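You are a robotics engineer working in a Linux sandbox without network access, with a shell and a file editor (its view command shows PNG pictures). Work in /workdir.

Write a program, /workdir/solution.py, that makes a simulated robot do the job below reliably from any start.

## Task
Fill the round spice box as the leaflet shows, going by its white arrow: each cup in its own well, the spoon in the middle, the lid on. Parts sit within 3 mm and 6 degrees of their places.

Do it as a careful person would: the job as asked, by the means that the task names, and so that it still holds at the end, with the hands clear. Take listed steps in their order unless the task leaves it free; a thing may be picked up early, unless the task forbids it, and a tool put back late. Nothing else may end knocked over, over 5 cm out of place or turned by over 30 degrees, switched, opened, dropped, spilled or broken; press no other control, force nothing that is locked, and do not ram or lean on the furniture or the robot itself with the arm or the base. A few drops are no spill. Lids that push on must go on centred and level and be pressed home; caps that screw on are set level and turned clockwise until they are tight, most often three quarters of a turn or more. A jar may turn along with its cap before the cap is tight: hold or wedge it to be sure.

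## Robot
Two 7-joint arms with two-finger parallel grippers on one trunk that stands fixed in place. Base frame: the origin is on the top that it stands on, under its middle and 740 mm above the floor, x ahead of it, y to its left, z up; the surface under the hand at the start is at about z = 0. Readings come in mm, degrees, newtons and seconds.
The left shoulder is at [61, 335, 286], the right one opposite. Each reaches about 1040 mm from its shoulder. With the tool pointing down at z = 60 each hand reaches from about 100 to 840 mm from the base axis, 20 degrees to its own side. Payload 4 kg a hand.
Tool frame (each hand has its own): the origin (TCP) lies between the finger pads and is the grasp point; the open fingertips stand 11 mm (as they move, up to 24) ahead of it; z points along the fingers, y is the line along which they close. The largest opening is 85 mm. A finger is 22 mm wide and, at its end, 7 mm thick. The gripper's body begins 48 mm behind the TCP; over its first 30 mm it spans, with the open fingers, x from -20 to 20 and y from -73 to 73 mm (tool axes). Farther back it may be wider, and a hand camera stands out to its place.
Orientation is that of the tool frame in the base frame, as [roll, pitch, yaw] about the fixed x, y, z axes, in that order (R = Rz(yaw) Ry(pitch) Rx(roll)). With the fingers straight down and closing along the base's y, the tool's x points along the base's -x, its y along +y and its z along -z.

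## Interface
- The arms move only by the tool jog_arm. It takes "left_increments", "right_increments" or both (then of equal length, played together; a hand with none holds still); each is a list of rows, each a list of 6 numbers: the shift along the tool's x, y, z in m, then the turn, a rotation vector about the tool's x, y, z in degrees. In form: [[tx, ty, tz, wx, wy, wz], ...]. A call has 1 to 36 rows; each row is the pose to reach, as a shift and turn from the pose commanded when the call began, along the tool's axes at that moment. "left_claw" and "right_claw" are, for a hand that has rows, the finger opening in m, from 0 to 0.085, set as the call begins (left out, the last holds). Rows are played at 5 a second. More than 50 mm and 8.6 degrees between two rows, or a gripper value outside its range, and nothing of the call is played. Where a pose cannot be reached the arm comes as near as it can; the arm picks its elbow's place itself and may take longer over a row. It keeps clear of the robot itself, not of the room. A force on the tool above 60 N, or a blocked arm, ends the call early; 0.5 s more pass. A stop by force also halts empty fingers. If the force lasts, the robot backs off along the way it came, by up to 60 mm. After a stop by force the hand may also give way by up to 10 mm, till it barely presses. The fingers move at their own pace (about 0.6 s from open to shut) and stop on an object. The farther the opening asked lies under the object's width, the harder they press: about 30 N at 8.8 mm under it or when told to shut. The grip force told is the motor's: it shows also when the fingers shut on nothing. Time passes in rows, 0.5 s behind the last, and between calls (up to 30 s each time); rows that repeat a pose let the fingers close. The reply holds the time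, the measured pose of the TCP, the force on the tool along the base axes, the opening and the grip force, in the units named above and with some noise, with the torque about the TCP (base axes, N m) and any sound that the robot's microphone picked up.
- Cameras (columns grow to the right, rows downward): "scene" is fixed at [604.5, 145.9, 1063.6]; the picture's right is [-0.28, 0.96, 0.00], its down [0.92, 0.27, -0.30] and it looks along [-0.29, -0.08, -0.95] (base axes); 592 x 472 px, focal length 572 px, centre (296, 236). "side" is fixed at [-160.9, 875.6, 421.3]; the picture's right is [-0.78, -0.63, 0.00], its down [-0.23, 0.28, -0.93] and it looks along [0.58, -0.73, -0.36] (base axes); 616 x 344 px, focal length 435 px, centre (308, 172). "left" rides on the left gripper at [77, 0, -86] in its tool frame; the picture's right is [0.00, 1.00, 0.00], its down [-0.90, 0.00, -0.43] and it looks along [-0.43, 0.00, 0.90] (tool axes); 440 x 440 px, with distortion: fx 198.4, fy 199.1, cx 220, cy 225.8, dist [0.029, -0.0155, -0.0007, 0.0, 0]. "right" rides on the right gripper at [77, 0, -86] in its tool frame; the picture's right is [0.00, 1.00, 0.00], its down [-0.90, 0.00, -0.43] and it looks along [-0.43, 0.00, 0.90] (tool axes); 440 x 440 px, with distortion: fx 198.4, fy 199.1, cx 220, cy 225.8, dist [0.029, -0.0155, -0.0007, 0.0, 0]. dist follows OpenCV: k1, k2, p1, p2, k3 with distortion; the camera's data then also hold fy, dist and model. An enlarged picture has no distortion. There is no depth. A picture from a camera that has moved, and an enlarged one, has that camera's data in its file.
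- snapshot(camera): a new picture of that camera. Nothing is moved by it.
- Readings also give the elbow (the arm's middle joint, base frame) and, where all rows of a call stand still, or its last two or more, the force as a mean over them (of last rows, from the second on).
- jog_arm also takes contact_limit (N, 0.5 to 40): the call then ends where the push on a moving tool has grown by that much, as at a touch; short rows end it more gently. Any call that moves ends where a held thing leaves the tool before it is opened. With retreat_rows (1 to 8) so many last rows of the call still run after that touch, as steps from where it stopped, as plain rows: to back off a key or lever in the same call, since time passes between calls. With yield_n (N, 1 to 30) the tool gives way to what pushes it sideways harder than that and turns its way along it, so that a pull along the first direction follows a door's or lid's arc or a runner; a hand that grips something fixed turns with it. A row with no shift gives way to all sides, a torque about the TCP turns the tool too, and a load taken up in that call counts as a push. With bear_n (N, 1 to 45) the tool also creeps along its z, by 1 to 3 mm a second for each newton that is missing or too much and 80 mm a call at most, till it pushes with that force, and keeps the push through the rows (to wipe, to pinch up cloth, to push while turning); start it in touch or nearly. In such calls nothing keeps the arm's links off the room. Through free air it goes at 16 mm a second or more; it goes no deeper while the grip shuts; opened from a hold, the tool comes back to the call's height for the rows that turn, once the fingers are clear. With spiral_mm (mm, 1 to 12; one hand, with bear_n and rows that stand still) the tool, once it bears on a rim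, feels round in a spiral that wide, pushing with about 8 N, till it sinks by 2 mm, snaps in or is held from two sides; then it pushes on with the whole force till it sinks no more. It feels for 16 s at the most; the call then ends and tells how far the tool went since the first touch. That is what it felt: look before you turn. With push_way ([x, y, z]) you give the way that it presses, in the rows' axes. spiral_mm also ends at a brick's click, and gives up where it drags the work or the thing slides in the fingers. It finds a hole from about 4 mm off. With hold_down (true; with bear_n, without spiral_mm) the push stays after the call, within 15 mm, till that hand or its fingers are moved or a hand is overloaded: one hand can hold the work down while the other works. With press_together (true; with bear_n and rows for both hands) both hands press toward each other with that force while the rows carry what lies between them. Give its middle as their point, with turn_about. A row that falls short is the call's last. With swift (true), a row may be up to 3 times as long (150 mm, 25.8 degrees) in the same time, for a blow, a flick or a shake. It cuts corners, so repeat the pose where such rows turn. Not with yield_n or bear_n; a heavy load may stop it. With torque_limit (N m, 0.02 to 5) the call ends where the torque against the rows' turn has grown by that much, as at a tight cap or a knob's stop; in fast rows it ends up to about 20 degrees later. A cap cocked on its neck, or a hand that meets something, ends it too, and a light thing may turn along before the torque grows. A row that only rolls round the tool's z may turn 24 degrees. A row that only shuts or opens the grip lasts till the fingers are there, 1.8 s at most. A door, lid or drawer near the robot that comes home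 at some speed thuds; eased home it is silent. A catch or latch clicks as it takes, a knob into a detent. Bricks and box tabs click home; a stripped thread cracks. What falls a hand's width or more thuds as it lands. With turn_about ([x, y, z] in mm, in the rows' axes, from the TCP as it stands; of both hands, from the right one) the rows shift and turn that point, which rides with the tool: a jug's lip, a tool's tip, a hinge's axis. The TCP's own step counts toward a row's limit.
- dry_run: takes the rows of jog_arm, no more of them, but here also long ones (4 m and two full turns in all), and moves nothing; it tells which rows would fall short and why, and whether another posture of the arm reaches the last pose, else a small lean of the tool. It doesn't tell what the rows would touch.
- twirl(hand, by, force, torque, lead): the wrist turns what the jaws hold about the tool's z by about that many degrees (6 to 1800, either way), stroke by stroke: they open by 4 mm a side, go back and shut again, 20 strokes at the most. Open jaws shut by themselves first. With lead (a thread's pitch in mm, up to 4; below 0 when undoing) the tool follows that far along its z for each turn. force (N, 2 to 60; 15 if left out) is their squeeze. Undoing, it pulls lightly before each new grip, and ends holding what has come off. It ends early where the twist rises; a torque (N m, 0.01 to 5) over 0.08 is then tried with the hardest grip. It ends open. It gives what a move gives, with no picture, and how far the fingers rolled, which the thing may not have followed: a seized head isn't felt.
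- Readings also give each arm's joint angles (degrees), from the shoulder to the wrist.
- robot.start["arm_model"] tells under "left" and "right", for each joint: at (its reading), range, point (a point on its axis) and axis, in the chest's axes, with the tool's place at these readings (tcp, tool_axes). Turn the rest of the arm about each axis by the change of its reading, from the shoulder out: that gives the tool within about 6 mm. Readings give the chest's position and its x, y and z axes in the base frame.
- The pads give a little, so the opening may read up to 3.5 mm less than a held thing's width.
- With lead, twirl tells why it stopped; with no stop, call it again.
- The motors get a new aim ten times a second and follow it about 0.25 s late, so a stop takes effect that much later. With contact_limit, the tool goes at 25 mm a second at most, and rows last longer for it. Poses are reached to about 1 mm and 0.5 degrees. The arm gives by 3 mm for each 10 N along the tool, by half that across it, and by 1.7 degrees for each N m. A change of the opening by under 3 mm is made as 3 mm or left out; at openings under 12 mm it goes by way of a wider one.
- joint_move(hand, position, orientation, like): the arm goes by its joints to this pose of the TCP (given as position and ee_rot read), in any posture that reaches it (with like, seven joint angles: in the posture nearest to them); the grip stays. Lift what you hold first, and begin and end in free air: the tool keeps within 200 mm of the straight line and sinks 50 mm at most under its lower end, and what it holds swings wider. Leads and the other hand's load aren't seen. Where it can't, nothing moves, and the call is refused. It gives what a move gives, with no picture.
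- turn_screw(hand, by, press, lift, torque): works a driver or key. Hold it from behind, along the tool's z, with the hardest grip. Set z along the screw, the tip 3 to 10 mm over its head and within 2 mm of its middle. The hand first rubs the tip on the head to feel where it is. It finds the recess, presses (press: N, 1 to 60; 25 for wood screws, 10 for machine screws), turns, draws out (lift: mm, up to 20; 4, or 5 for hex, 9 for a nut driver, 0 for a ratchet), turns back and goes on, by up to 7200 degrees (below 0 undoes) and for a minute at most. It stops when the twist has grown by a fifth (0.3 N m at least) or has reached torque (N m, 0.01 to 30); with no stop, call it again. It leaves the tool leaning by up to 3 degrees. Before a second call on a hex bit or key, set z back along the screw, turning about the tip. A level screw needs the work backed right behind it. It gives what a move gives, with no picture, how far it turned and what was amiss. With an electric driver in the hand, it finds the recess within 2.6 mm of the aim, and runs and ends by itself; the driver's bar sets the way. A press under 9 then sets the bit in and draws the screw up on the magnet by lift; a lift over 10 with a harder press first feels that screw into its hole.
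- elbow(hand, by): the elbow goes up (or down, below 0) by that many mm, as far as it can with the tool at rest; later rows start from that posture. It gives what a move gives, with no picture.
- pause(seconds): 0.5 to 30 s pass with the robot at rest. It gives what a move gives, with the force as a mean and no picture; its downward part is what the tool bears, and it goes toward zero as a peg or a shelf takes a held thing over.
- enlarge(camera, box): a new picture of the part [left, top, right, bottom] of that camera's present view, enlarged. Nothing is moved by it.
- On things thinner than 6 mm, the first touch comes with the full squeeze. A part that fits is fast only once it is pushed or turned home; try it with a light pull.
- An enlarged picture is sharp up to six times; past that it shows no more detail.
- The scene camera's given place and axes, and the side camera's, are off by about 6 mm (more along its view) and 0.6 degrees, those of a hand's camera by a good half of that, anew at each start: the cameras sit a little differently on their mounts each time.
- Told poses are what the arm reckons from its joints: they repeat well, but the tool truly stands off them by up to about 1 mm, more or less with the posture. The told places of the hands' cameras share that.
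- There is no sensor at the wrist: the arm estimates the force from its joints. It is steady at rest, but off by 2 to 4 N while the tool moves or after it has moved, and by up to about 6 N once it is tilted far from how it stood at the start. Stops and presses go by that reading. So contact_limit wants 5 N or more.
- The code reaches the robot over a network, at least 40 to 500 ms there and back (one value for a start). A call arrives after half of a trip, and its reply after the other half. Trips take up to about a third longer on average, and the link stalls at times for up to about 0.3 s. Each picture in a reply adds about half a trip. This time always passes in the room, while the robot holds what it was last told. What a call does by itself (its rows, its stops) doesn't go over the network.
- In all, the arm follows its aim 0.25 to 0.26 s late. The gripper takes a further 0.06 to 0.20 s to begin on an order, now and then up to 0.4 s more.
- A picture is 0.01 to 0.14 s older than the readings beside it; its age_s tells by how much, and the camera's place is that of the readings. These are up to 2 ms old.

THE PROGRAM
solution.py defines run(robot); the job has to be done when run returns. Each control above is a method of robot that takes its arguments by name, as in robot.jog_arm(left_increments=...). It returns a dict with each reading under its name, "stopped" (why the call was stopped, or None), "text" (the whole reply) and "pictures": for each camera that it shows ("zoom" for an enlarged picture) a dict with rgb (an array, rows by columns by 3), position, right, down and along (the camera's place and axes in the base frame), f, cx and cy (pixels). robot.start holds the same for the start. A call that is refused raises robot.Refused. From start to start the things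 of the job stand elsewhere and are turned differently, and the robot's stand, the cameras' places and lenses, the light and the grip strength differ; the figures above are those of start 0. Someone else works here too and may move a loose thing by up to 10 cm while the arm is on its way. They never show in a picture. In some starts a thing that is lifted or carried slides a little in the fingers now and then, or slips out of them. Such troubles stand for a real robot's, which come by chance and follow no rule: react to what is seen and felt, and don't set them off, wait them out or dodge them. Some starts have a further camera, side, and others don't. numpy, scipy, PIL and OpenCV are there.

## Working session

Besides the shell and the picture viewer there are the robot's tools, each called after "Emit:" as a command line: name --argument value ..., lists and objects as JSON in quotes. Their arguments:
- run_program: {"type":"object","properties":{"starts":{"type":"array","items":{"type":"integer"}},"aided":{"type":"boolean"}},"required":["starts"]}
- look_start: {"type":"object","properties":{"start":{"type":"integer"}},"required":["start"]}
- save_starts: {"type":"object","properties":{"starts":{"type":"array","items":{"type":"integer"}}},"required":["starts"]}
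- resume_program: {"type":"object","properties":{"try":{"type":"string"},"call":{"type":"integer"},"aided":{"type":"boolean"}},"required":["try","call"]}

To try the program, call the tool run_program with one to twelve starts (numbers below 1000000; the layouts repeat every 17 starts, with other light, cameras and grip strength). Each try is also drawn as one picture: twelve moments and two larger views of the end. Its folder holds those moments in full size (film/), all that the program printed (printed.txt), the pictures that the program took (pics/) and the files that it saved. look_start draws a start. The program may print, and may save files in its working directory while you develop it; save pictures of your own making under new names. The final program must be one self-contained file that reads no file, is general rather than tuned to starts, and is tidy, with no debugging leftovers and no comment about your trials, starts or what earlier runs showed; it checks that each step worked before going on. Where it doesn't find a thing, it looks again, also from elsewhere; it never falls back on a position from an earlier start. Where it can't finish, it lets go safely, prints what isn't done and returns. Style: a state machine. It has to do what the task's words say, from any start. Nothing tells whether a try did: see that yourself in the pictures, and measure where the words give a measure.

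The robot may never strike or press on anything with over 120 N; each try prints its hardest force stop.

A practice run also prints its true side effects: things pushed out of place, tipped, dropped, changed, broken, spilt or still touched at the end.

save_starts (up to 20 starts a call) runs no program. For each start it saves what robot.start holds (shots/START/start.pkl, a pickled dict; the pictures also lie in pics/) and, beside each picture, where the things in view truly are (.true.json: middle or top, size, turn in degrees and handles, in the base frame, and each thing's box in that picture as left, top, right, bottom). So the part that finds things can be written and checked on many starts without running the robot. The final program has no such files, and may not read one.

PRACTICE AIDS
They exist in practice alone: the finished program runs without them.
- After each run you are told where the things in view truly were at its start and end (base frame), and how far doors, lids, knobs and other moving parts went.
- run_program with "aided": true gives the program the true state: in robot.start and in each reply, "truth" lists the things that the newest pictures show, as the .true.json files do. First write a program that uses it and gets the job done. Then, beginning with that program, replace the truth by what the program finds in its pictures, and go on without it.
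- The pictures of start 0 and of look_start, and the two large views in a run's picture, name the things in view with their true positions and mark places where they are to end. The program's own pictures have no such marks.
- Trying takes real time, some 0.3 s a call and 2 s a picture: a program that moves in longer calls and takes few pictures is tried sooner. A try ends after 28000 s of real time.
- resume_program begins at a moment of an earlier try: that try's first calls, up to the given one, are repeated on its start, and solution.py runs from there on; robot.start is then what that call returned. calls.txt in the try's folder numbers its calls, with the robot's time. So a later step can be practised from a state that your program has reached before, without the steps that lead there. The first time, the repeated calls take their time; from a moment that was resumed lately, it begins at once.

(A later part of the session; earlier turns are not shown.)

```bash
cd /workdir; wc -l src/*; cat src/00_head.py src/05_const.py src/13_parts.py
```

```text
    18 src/00_head.py
    25 src/05_const.py
   127 src/10_kin.py
   113 src/12_room.py
   179 src/13_parts.py
   214 src/14_plan.py
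    73 src/20_view.py
   141 src/22_fit.py
    76 src/23_shapes.py
   403 src/24_find.py
   176 src/40_hand.py
   231 src/50_bench.py
   406 src/60_job.py
  2182 total
"""Fills the round spice box as its leaflet shows: eight cups, the spoon, then the lid.

Lengths are in mm and angles in degrees, in the robot's base frame.
"""
from collections import Counter
from contextlib import suppress
from copy import copy
from dataclasses import dataclass, replace
from enum import Enum

import cv2
import numpy as np
from scipy import ndimage
from scipy.optimize import linear_sum_assignment
from scipy.sparse.csgraph import dijkstra
from scipy.spatial import ConvexHull
from scipy.spatial.transform import Rotation

HANDS = ("left", "right")

# The parts, in mm. The box's own x axis is the way its arrow points.
BOX_RADIUS, BOX_TOP, LEDGE_TOP, PLATEAU_RADIUS = 114.0, 20.0, 12.2, 106.4
WELL_RING, WELL_RADIUS, WELL_LIP, WELL_FLOOR = 78.1, 24.7, 18.7, 8.0
WELL_ANGLES = -112.5 - 45.0 * np.arange(8)  # the leaflet's order: the four far wells, then the four near ones
SLOT = [(-13.9, -43.0), (13.9, -43.0), (13.9, 43.0), (-13.9, 43.0)]
SLOT_FLOOR = 15.0
ARROW = [(21.6, -13.5), (46.5, 0.0), (21.6, 13.5)]
CUP_RADIUS, RIM_RADIUS, INNER_RADIUS, CUP_HEIGHT, SPICE_LEVEL, TRAY_FLOOR = 24.0, 23.5, 23.05, 32.0, 27.7, 4.0
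SPOON_HEIGHT, SPOON_REST, BOWL, BOWL_RADIUS = 13.0, 11.0, np.array([28.0, 0.0, 8.3]), 12.0
LID_RADIUS, LID_SKIRT, LID_HEIGHT, KNOB_RADIUS = 112.5, 42.0, 61.0, 13.0

# The leaflet, in its own plane: x across from its middle, y up from its foot. Its last panel shows the box from above.
SHEET_WIDTH, SHEET_HEIGHT, SHEET_SLOPE = 420.0, 300.0, 62.0
PANEL, PANEL_RADIUS = np.array([125.5, 65.0, 0.0]), 52.5
DARK_DISCS = [(PANEL, 44), ((-26.5, 68, 0), 48), ((-151, 195, 0), 30)]

# Tones: log brightness, red over green, and yellow over blue, all against the table top.
SPICES = {"cardamom": (-0.29, -0.04, 0.50), "rose petal": (0.04, 0.68, 0.04), "clove": (-0.94, 0.21, 0.06),
          "turmeric": (-0.21, 0.38, 1.37), "dried peel": (-0.35, 0.75, 1.04), "cinnamon": (-0.50, 0.52, 0.49),
          "rock sugar": (0.40, 0.15, 0.02), "chilli": (-0.62, 1.14, 0.59)}
WHITE = "rock sugar"
WOOD, KNOB, HANDLE, GOLD = (-0.68, 0.44, 0.32), (-0.65, 0.45, 0.37), (0.05, 0.32, 0.42), (-0.25, 0.37, 1.0)
STEEL = (-0.1, 0.12, -0.03)


# ---------------------------------------------------------------- the parts as loads

def ring_of_balls(radius, z, count, size):
    return np.column_stack([(radius - size) * heading(np.arange(count) * 360.0 / count) + z * UP, np.full(count, size)])


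@dataclass(eq=False)
class Kind:
    """How a kind of part is held and carried."""
    height: float
    width: float         # between the pads
    opening: float       # of the fingers on the way down to it
    release: float       # of the fingers when letting go
    overlap: float       # how far the fingertips reach below its top
    hover: float         # distance from which the hand looks before it takes it
    carry_height: float  # of its underside
    entry: float         # height over its place from which it is lowered by feel
    press: float         # force that seats it
    slack: float         # how near to its place it has to seem, to be surely in it
    least_share: float   # of its outline that close views have to show
    sure_share: float    # of its outline that makes a second view needless
    leans: tuple         # of the tool, to be tried in turn
    tilts: tuple         # at which it is sought if it does not stand level
    balls: np.ndarray
    grip_x: float = 0.0
    round: bool = True
    makeshift: bool = False  # held so, it has to be set down and grasped anew

    def grip(self, lean):
        """The point between the pads, in the part's own frame, for a tool that leans this much from the part's axis."""
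        lowest = 8 * np.cos(np.radians(lean)) + 11 * np.sin(np.radians(abs(lean)))
        return np.array([self.grip_x, 0.0, self.height - self.overlap + lowest])

    def load(self, lean):
        """The part as balls in the tool frame."""
        axes = tool_axes(0.0, lean)
        return placed(self.balls, (finger_tip(self.width) - 8) * UP - self.grip(lean)[2] * UP @ axes, axes.T)


MOST_LEAN = 62  # of the tool, when it sets a part down
CUP = Kind(CUP_HEIGHT, 48, 66, 58, 18, 70, 54, 16, 8, 6.0, 0.5, 0.7, (0, 12, 22, 32, 42, 52, 62), (22, 45),
           np.concatenate([ring_of_balls(CUP_RADIUS, z, 6, 8) for z in (8, 24)]))
CUP_BY_ENDS = replace(CUP, height=2 * CUP_RADIUS, width=CUP_HEIGHT, opening=46, release=44, overlap=11, leans=(0, 12, 22),
                      round=False, makeshift=True, balls=placed(CUP.balls, np.array([0, CUP_HEIGHT / 2, CUP_RADIUS]), turn((1, 0, 0), 90)))
CUP_BY_FOOT = replace(CUP, makeshift=True)
SPOON = Kind(SPOON_HEIGHT, 12, 28, 22, 8, 70, 54, 12, 8, 3.0, 0.5, 0.75, (0, 12, 22), (15,),
             np.array([(x, 0, 8, 10) for x in np.linspace(-50, 50, 6)]), grip_x=-12.0, round=False)
SPOON_BY_END = replace(SPOON, opening=24, overlap=6, grip_x=-31.0, makeshift=True)
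SPOON_BY_BOWL = replace(SPOON, width=2 * BOWL_RADIUS, opening=38, release=34, overlap=7, grip_x=BOWL[0], makeshift=True)
LID = Kind(LID_HEIGHT, 26, 54, 48, 14, 80, 56, 34, 20, 3.0, 0.25, 0.5, (0, 12, 22), (6, 13),
           np.concatenate([ring_of_balls(LID_RADIUS, z, 24, 8) for z in (8, 34)] + [ring_of_balls(60, 8, 6, 8)]))


@dataclass(eq=False)
class Part:
    """A part, or the place where it is to go. The foot is the middle of its underside."""
    name: str
    kind: Kind
    foot: np.ndarray
    yaw: float = 0.0
    pitch: float = 0.0  # by which it is tipped toward its yaw
    share: float = 0.0  # of its outline that close views have confirmed

    @property
    def axes(self):
        return turn_z(self.yaw) @ turn_y(self.pitch)

    @property
    def top(self):
        return self.foot + self.kind.height * self.axes[:, 2]

    @property
    def middle(self):
        return (self.foot + self.top) / 2

    @property
    def toppled(self):
        """Whether it is a cup that does not stand on its foot."""
        return self.name in SPICES and (self.pitch > 55 or self.kind.makeshift)

    @property
    def placeable(self):
        return not self.toppled and not self.kind.makeshift

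    @property
    def opening(self):
        """A cup that has fallen often lies close to other things, so the fingers go down to it less wide."""
        return self.kind.opening - 9 * (self.kind is CUP and self.pitch != 0)

    def posed(self, foot, axes):
        """This part at a measured pose. A slight tilt, and any roll of the spoon, is left out."""
        if self.kind.round:
            yaw, pitch = bearing(axes[:, 2]), np.degrees(np.arccos(np.clip(axes[2, 2], -1, 1)))
        else:
            yaw, pitch = bearing(axes[:, 0]), -np.degrees(np.arcsin(axes[2, 0]))
        part = replace(self, yaw=yaw, pitch=pitch * (abs(pitch) > 5))
        return replace(part, foot=foot + self.kind.height * (axes - part.axes)[:, 2])

    def reversed(self):
        """This part, end for end."""
        return replace(self, foot=self.top, yaw=self.yaw + 180, pitch=180 - self.pitch)

    def makeshifts(self):
        """Other ways to hold it, for where it lies hemmed in."""
        if self.kind is SPOON:
            return SPOON_BY_END, SPOON_BY_BOWL
        return () if self.pitch < 70 else (CUP_BY_ENDS if self.pitch < 110 else CUP_BY_FOOT,)

    def recast(self, kind):
        """This part, held in another way. Held by its ends or its foot, a cup is a load with axes of its own."""
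        if kind is self.kind or self.name not in SPICES:
            return replace(self, kind=kind)
        if CUP_BY_FOOT in (kind, self.kind):
            return replace(self.reversed(), kind=kind)
        if kind is CUP_BY_ENDS:
            return Part(self.name, kind, self.middle - CUP_RADIUS * UP, self.yaw + 90)
        return Part(self.name, kind, self.middle - CUP_HEIGHT / 2 * heading(self.yaw - 90), self.yaw - 90, 90.0)

    def settled(self):
        """This part as it comes to rest once it is let go on the table."""
        part = self.recast({"spoon": SPOON, "lid": LID}.get(self.name, CUP))
        pitch = 90.0 * round(part.pitch / 90)
        return replace(part, foot=at_height(part.foot, {0: 0, 90: CUP_RADIUS, 180: CUP_HEIGHT}[pitch]), pitch=pitch) if part.pitch else part

    def leans(self):
        """The tool's leans from the part's axis, in the order in which they are tried."""
        if self.toppled and self.kind is CUP:
            return [self.pitch + lean for lean in (-28, -14, 0, -38) if self.pitch + lean < 168]
        return (*self.kind.leans, abs(self.pitch)) if self.name == "spoon" and abs(self.pitch) > 25 else self.kind.leans

    def skew(self, yaws):
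        """The angle at which the pads meet the part's sides, at these yaws of the tool."""
        return np.degrees(np.arcsin(np.abs(np.sin(np.radians(self.pitch)) * np.sin(np.radians(yaws - self.yaw)))))

    def grasp_yaws(self):
        yaws = self.yaw + np.arange(0.0, 360.0, 10.0 if self.kind.round else 180.0)
        return yaws[self.skew(yaws) < 11.5]

    def grasps(self, yaws, lean):
        """The tool's poses for holding the part, at these yaws and at this lean from the part's axis."""
        leans = lean - np.degrees(np.arctan2(heading(yaws) @ self.axes[:, 2], self.axes[2, 2]))
        tcp = self.foot + self.axes @ self.kind.grip(lean) - (finger_tip(self.kind.width) - 8) * tool_axes(yaws, leans)[..., 2]
        return np.column_stack([tcp, yaws, leans])

    def lifts(self, yaws, lean, backward):
        """Corners of the ways up to carrying height, straight up or back along the tool.

        There the part is turned upright, or so nearly that it will fall back on its foot; failing that, onto its side.
        """
        grasps, grip = self.grasps(yaws, lean), self.kind.grip(lean)
        foot = self.foot + (self.axes - turn_z(self.yaw)) @ grip
        rise = max(self.kind.carry_height - foot[2], 14.0) + 6 * (self.pitch != 0)
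        along = pose_axes(grasps)[..., 2]
        way = 12 * UP + (rise - 12) * (along / along[..., 2:] if backward else UP + 0 * along)
        level = replace(self, foot=foot, pitch=0.0).grasps(yaws, min(lean - 90 * (lean > MOST_LEAN + 40), MOST_LEAN))
        return np.stack([grasps, shifted(grasps, 12 * UP + 0 * along), shifted(grasps, way), shifted(level, way)], -2)

    def obstacles(self):
        top = self.top[2]
        if self.kind is CUP:
            return [drum(self.middle, self.axes[:, 2], CUP_RADIUS + 1, CUP_HEIGHT)]
        if self.kind is LID:
            return [column(self.foot, LID_RADIUS + 2, self.foot[2] + LID_SKIRT), column(self.foot, KNOB_RADIUS + 2, top)]
        return [block(at_height(self.foot, 0), turn_z(self.yaw), (42, 8, top)), column(self.foot + self.axes @ BOWL, BOWL_RADIUS + 1, top)]


@dataclass(eq=False)
class Pick:
    """A planned grasp."""
    part: Part
    lean: float
    joints: np.ndarray
    hover: np.ndarray
    grasp: np.ndarray
    backward: bool
    crowding: float  # of the hand on its way down
    cost: float
```

```bash
cd /workdir; cat src/60_job.py
```

```text
# ---------------------------------------------------------------- the job

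class State(Enum):
    """Each state is carried out by the method of Job that has its name, which gives the next one."""
    SURVEY = "survey"
    CHOOSE = "choose"
    SEARCH = "search"
    SCAN = "scan"
    CALIBRATE = "calibrate"
    APPROACH = "approach"
    INSPECT = "inspect"
    GRASP = "grasp"
    CARRY = "carry"
    ALIGN = "align"
    SEAT = "seat"
    RELEASE = "release"
    VERIFY = "verify"
    SET_DOWN = "set_down"
    RECOVER = "recover"
    GIVE_UP = "give_up"
    FINISH = "finish"
    DONE = "done"


class Job:
    MOST_VISITS = 20  # to one state, for one thing

    def __init__(self, robot):
        self.rig = Rig(robot)
        self.bench = Bench(self.rig)
        self.random = np.random.default_rng()
        self.visits = Counter()
        self.wanted = "leaflet"   # the thing that is being dealt with
        self.hand = None
        self.pick = None          # the planned grasp
        self.shunned = []         # yaws of grasps that failed on this part
        self.other_hand = False   # whether to try the hand that is farther from it
        self.held = None          # the part in the fingers, at the place where it was taken
        self.grip = None          # its foot and axes in the tool frame
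        self.seat_pose = None

    def run(self):
        state = State.SURVEY
        while state is not State.DONE:
            self.visits[self.wanted, state] += 1
            if self.visits[self.wanted, state] > self.MOST_VISITS and state is not State.CHOOSE:
                state = State.GIVE_UP
            try:
                state = getattr(self, state.value)()
            except (Setback, ArithmeticError, LookupError, TypeError, ValueError, cv2.error) as setback:
                print(f"{self.wanted}: {setback}")
                state = {State.GIVE_UP: State.FINISH, State.FINISH: State.DONE}.get(state, State.RECOVER)
        left = self.bench.left_to_do()
        print("Not done: " + ", ".join(left) if left else "The box is filled and its lid is on.")

    # Moves that several states share.

    def planner(self, but=None):
        return Planner(self.hand.arm, self.bench.obstacles(but) + self.rig.other(self.hand).obstacles())

    def use(self, hand):
        """Goes on with this hand, once the other is out of its way."""
        if not self.rig.other(hand).parked:
            self.park(self.rig.other(hand))
        self.hand = hand

    def travel(self, postures):
        """Takes the empty hand to the first of these postures that it has a clear way to."""
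        for joints in postures[:4]:
            path = self.planner().joint_path(self.hand.joints, joints, self.hand.width)
            if path is not None:
                return self.hand.swing(path)
        raise Setback(f"the {self.hand.name} arm has no clear way")

    def travel_to(self, poses, costs=0.0):
        """Takes the empty hand to whichever of these poses suits best."""
        index, joints, crowded = self.planner().postures(poses, 85)
        costs = (costs + np.zeros(len(poses)))[index] + crowded + 0.1 * np.abs(joints - self.hand.joints).sum(-1) + 0.2 * np.abs(joints[:, 2])
        self.travel(joints[np.argsort(costs)])

    def park(self, hand):
        self.hand, side = hand, np.sign(hand.arm.base[1])
        poses = np.array([(*(hand.arm.base + reach * heading(side * out) + 330 * UP), side * out + yaw, 0)
                          for yaw in (90, -90, 180) for out in (0, 20, 40, 60, 80) for reach in (200, 260)])
        self.travel_to(poses, 500 * ~self.bench.on_table(poses, 120) - 0.5 * side * poses[:, 1])
        hand.parked = True

    def retreat(self, distance):
        """Draws the hand back, upward or along the tool, whichever is freer."""
        pose, planner = self.hand.pose, self.planner(self.wanted)
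        ways = np.array([share * distance * way for share in (1, 0.5) for way in (UP, -pose_axes(pose)[:, 2])])
        ends = shifted(pose, ways)
        taken, costs = planner.track(np.array([self.hand.joints] * len(ways)), spread(pose + 0 * ends, ends, 5)[:, 1:])
        self.hand.shift(ways[np.argmin(costs + planner.arm_cost(taken[:, 2:], self.hand.width) - 2 * length(ways))])

    def lift_clear(self):
        self.retreat(max(self.held.kind.carry_height - self.in_hand().foot[2], 2.0))

    def close_up(self, part):
        return self.hand.close_up(part.top, 130 if part.kind is LID else 55)

    def examine(self, part):
        """The part as the hand's camera measures it, from a second side too unless it stands as thought; None if it is not there."""
        views, others = [self.close_up(part)], self.bench.neighbours(part.name) if part.toppled else []
        found = measure(views, part, others)
        if found.share < part.kind.sure_share or abs(found.pitch - part.pitch) > 3 or part.toppled:
            pose = self.hand.pose
            sides = shifted(pose, np.outer((35, -35), pose_axes(pose)[:, 1]))
            self.hand.glide([sides[self.planner().hand_cost(sides[:, None], self.hand.width).argmin()]])
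            views.append(self.close_up(part))
            self.hand.glide([pose])
            found = measure(views, part, others, tipped=not part.toppled)
        if part.toppled:
            doubt = openness(views, found.reversed(), self.hand.table_tone, others) - openness(views, found, self.hand.table_tone, others)
            return None if found.share < 0.5 else found.reversed() if doubt > 0.5 else found
        if found.share > part.kind.least_share and (part.kind is not CUP or spice_of(views[0], found, self.hand.table_tone) == part.name):
            return found
        return None

    def plan_pick(self, part):
        """The best grasp from which a part can be put in its place, or else set down for a new grasp; None if there is none."""
        picks = []
        for goal in [self.bench.goal(part.name)] * part.placeable + self.bench.resting_places(part):
            for lean in part.leans():
                picks += filter(None, [self.planner(part.name).pick(part, goal, lean, self.hand.joints, self.shunned)])
                if picks and min(pick.cost for pick in picks) < 110 + 3 * lean * (not part.toppled):
                    break
            if picks:
                break
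        return min(picks, key=lambda pick: pick.cost + pick.lean, default=None)

    def in_hand(self):
        """The held part where it is now, as far as that is known."""
        foot, axes = self.grip
        return self.held.posed(self.hand.position + self.hand.axes @ foot, self.hand.axes @ axes)

    def note_grip(self, foot, axes):
        self.grip = (foot - self.hand.position) @ self.hand.axes, self.hand.axes.T @ axes

    def bring(self, goals):
        """Carries the held part over the first of these places that it has a clear way to; False if there is none."""
        planner, joints, part = self.planner(), self.hand.joints, self.in_hand()
        for goal in goals:
            _, corners, cost = planner.carry(joints[None], self.hand.pose[None], np.zeros(1), part, goal)
            if cost < BLOCKED:
                if part.name in SPICES:
                    corners = planner.skirt(joints, corners, cost, part, goal, self.bench.hazard)
                self.hand.glide(corners[1:])
                return True
        return False

    def check_grip(self):
        if not self.hand.holds(self.held.kind):
            raise Setback("it is no longer in the fingers")

    # The states.

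    def survey(self):
        """Takes in the first pictures, moves both arms out of the scene camera's way and looks again."""
        if self.hand is None:
            for hand in (None, *self.rig.hands.values()):
                self.bench.look(hand, picture=self.rig.robot.start["pictures"][hand.name if hand else "scene"])
        for name in reversed(HANDS):
            self.park(self.rig.hands[name])
        self.bench.look()
        return State.CHOOSE

    def choose(self):
        """Picks the next thing to deal with, and the hand for it."""
        bench = self.bench
        if not bench.left_to_do():
            return State.FINISH
        wanted = "leaflet" if not bench.wells else "box" if not bench.box else bench.left_to_do()[0]
        if wanted != self.wanted:
            self.wanted, self.shunned, self.other_hand = wanted, [], False
        if wanted not in bench.loose or (wanted not in SPICES and bench.scanned.get(wanted) == []):
            return State.SCAN if wanted in bench.scanned else State.SEARCH
        hand = self.rig.nearest([bench.loose[wanted].foot, bench.box[0]])
        self.use(self.rig.other(hand) if self.other_hand else hand)
        return State.APPROACH if self.hand.calibrated else State.CALIBRATE

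    def search(self):
        """Looks for a missing thing, from the place where a hand's camera sees most of its likely places."""
        if self.visits[self.wanted, State.SEARCH] % 4 == 2:
            self.park(self.hand)
            self.bench.look(wanted=self.wanted)
            return State.CHOOSE
        places = self.bench.likely_places(self.wanted, self.random)
        self.use(self.rig.nearest(places[:3]))
        hand, blocking = self.hand, self.planner().obstacles + [column(self.hand.arm.base, 54, 230)]
        places = places[np.argsort(length(places - hand.arm.base))[:3 * len(places) // 4 + 4]]
        spots = self.random.choice(places, 100)[:, :2] + self.random.normal(0, 120, (100, 2))
        poses = np.column_stack([spots, self.random.uniform((160, 0, 0), (330, 360, 15), (100, 3))])
        poses = poses[self.bench.on_table(poses, 20)]
        poses = poses[np.unique(self.planner().postures(poses, 85)[0])]
        seen = []
        for pose in poses:
            view = hand.camera.carried(pose[:3], pose_axes(pose))
            toward = view.position - places
            worth = view.shows(places, 30) * (toward[:, 2] > 0.45 * length(toward)) * np.minimum(1, 1.5 / np.abs(view.grain(places))) ** 2
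            seen.append(np.mean(worth * ~hidden(view, places, blocking + gripper_blocks(pose[:3], pose_axes(pose), hand.width))))
        self.travel_to(poses, -1000 * np.array(seen))
        hand.set_opening(85)
        self.bench.look(hand, self.wanted)
        return State.CHOOSE

    def scan(self):
        """Looks from four sides at a place where a fallen part may lie."""
        bench, name, views = self.bench, self.wanted, []
        place = bench.next_scan(name)
        self.use(self.rig.nearest([place, bench.box[0]]))
        hand = self.hand
        if not hand.calibrated:
            bench.scanned[name].pop()
            return State.CALIBRATE
        for side in (135, 45, -45, -135):
            yaws = bearing(place - hand.arm.base) + side + np.array([0, -20, 20])
            poses = np.array([(*(place + out * heading(yaw) + z * UP), yaw, lean) for yaw in yaws
                              for out, z, lean in ((35, 150, -15), (50, 150, 0), (0, 190, 0))])
            with suppress(Setback):
                self.travel_to(poses, 15.0 * (np.arange(len(poses)) % 3))
            hand.set_opening(85)
            if name in bench.look(hand, name) and name in SPICES:
                return State.CHOOSE
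            views.append(hand.close_up(place + CUP_RADIUS * UP, SCAN_RADIUS + 20))
        bench.note_fallen(name, place, views, hand.table_tone)
        return State.CHOOSE if name in bench.loose else State.SEARCH

    def calibrate(self):
        """Views the box from three sides, to learn both its exact place and how the hand's camera sits."""
        hand, bench, views = self.hand, self.bench, []
        for side in (100, 180, 260):
            yaw = bearing(bench.box[0] - hand.arm.base) + side
            self.travel_to(np.array([(*(bench.box[0] + z * UP), yaw + off, 0) for z in (150, 180) for off in (0, -15, 15, -30, 30)]))
            hand.set_opening(85)
            bench.look(hand)
            views.append(hand.close_up(bench.box[0] + BOX_TOP * UP, 135))
        mount, origin, axes, share = calibrate(views, box_shape(bench.filled()), *bench.box, bench.contents())
        if share < 0.4:
            raise Setback("the views of the box disagree")
        hand.camera.remount(mount)
        hand.calibrated, bench.box = True, (origin, axes)
        return State.CHOOSE

    def approach(self):
        """Plans a grasp and goes there. A fallen part with little room round it is first lifted out in any way that serves."""
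        part = self.bench.loose[self.wanted]
        self.pick = self.plan_pick(part)
        if not self.pick or self.pick.crowding > 35:
            picks = [self.pick] + [self.plan_pick(part.recast(kind)) for kind in part.makeshifts()]
            self.pick = min(filter(None, picks), key=lambda pick: pick.crowding, default=None)
        if not self.pick:
            self.shunned, self.other_hand = [], not self.other_hand
            if not self.other_hand:
                self.bench.doubt(part.name)
            raise Setback(f"the {self.hand.name} hand has no way to grasp it")
        self.travel([self.pick.joints])
        self.hand.glide([self.pick.hover], opening=self.pick.part.opening)
        return State.INSPECT

    def inspect(self):
        """Looks whether the part and its neighbours are where the plan has them, and measures the part."""
        bench, name, pick = self.bench, self.wanted, self.pick
        expected = bench.loose[name]
        bench.look(self.hand, name)
        if length((bench.loose[name].top - expected.top)[:2]) > 25:
            return State.CHOOSE
        found = self.examine(bench.loose[name])
        if not found:
            bench.doubt(name)
            raise Setback("it is not where it was seen")
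        bench.loose[name], part = found, found.recast(pick.part.kind)
        turn_needed = min(wrapped(part.grasp_yaws() - pick.grasp[3]), key=abs)
        grasp = part.grasps(pick.grasp[3:4] + turn_needed * (not part.kind.round or abs(turn_needed) > 5), pick.lean)[0]
        way = spread(shifted(grasp, -part.kind.hover * pose_axes(grasp)[:, 2]), grasp, 4)
        if length(grasp - pick.grasp) > 10 or self.planner(name).hand_cost(way, part.opening) > pick.crowding + 25:
            return State.APPROACH
        pick.part, pick.grasp = part, grasp
        return State.GRASP

    def grasp(self):
        """Goes down to the part, with a last look on the way, shuts the fingers on it and lifts it."""
        hand, part, grasp = self.hand, self.pick.part, self.pick.grasp
        hand.glide([shifted(grasp, -30 * pose_axes(grasp)[:, 2])])
        if not part.toppled and measure([self.close_up(part)], part, []).share < 0.4 * part.share:
            raise Setback("it has been moved")
        hand.feel(grasp)
        if length(hand.position - grasp[:3]) > 4:
            self.shunned.append(grasp[3])
            raise Setback("the fingers met something on their way down")
        hand.set_opening(part.kind.width - 10)
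        if not hand.holds(part.kind):
            hand.set_opening(part.opening)
            raise Setback("the fingers did not get hold of it")
        del self.bench.loose[part.name]
        self.held, self.shunned, self.other_hand = part, [], False
        self.note_grip(part.foot, part.axes)
        hand.glide(part.lifts(grasp[3:4], self.pick.lean, self.pick.backward)[0, 1:], stride=12)
        return State.CARRY

    def carry(self):
        """Brings the part over its place."""
        self.check_grip()
        return State.ALIGN if self.held.placeable and self.bring([self.bench.goal(self.wanted)]) else State.SET_DOWN

    def align(self):
        """Measures the box and the held part with the same camera, and works out the tool's pose for seating it."""
        self.check_grip()
        hand, bench, part = self.hand, self.bench, self.in_hand()
        pose, shadow = hand.pose, [] if part.kind is LID else [rod(part.foot + 8 * UP, part.foot + 24 * UP, 33)]
        view = hand.close_up(hand.position, 400)
        if not bench.track_box(view, shadow):
            self.retreat(60)
            bench.look()
            bench.look(hand)
            raise Setback("the box is not where it was")
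        goal = bench.goal(part.name)
        if length((goal.foot - part.foot)[:2]) > 15 or (not part.kind.round and abs(wrapped(goal.yaw - part.yaw)) > 8):
            return State.CARRY
        frame = turn_z(pose[3])
        foot, axes = measure_held(view if part.kind is LID else self.close_up(part), part, frame)
        self.note_grip(foot, axes)
        pitch = np.degrees(np.arctan2(frame[:, 0] @ axes[:, 2], axes[2, 2]))
        yaw = pose[3] + (0 if part.kind.round else wrapped(goal.yaw - bearing(axes[:, 0])))
        lean = pose[4] + pitch * (abs(pitch) > 2)
        self.seat_pose = np.append(goal.foot - tool_axes(yaw, lean) @ self.grip[0], [yaw, lean])
        return State.SEAT

    def seat(self):
        """Lowers the part till it rests. If it stops short it is lifted and aligned again; the second time, grasped anew."""
        hand, pose, kind = self.hand, self.seat_pose, self.held.kind
        tries = self.visits[self.wanted, State.SEAT]
        hand.glide([shifted(pose, (hand.pose[2] - pose[2]) * UP)])
        if hand.feel(shifted(pose, kind.entry * UP), stride=5):
            hand.feel(shifted(pose, -4 * UP), stride=2, limit=kind.press)
        if kind.slack < hand.position[2] - pose[2] < kind.entry and tries % 4 == 0:
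            hand.spiral()
        self.check_grip()
        if hand.position[2] < pose[2] + kind.slack:
            return State.RELEASE
        print(f"{self.wanted}: it did not go all the way down")
        self.lift_clear()
        return State.CARRY if tries % 2 else State.SET_DOWN

    def release(self):
        self.hand.set_opening(self.held.kind.release)
        self.bench.loose[self.wanted], self.held = self.bench.goal(self.wanted), None
        self.retreat(60)
        return State.VERIFY

    def verify(self):
        """Measures the part in its place, against the box as the same camera sees it."""
        bench, name = self.bench, self.wanted
        bench.track_box(self.hand.close_up(self.hand.position, 400), [] if name == "lid" else bench.loose[name].obstacles())
        goal = bench.goal(name)
        part = self.examine(goal)
        if not part:
            bench.note_fall(name, goal.foot)
            raise Setback("it is not in its place")
        miss = length(at_height(part.foot, max(part.foot[2], goal.foot[2])) - goal.foot)
        if miss > part.kind.slack or part.pitch or (not part.kind.round and abs(wrapped(part.yaw - goal.yaw)) > 5):
            bench.loose[name] = part
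            raise Setback("it does not sit well in its place")
        del bench.loose[name]
        bench.seated.append(name)
        return State.CHOOSE

    def set_down(self):
        """Sets the held part down on a free place or, with no way to one, on what lies under it."""
        self.bring(self.bench.resting_places(self.in_hand()))
        self.hand.feel(shifted(self.hand.pose, -(self.in_hand().foot[2] + 5) * UP))
        part, self.held = self.in_hand(), None
        self.bench.loose[part.name] = part.settled()
        self.hand.set_opening(part.kind.release)
        self.retreat(60)
        return State.CHOOSE

    def recover(self):
        """After a setback: goes on with what is still held, or draws back and looks what has become of it."""
        if self.held and self.hand.holds(self.held.kind):
            self.lift_clear()
            return State.CARRY
        if self.held:
            self.bench.note_fall(self.held.name, self.hand.position)
            self.held = None
        if self.hand.position[2] < 160:
            self.retreat(70)
        self.bench.look(self.hand, self.wanted)
        return State.CHOOSE

    def give_up(self):
        if self.held and self.hand.holds(self.held.kind):
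            self.set_down()
        elif self.hand.position[2] < 160:
            self.retreat(70)
        return State.FINISH

    def finish(self):
        self.park(self.hand)
        return State.DONE


def run(robot):
    Job(robot).run()
```

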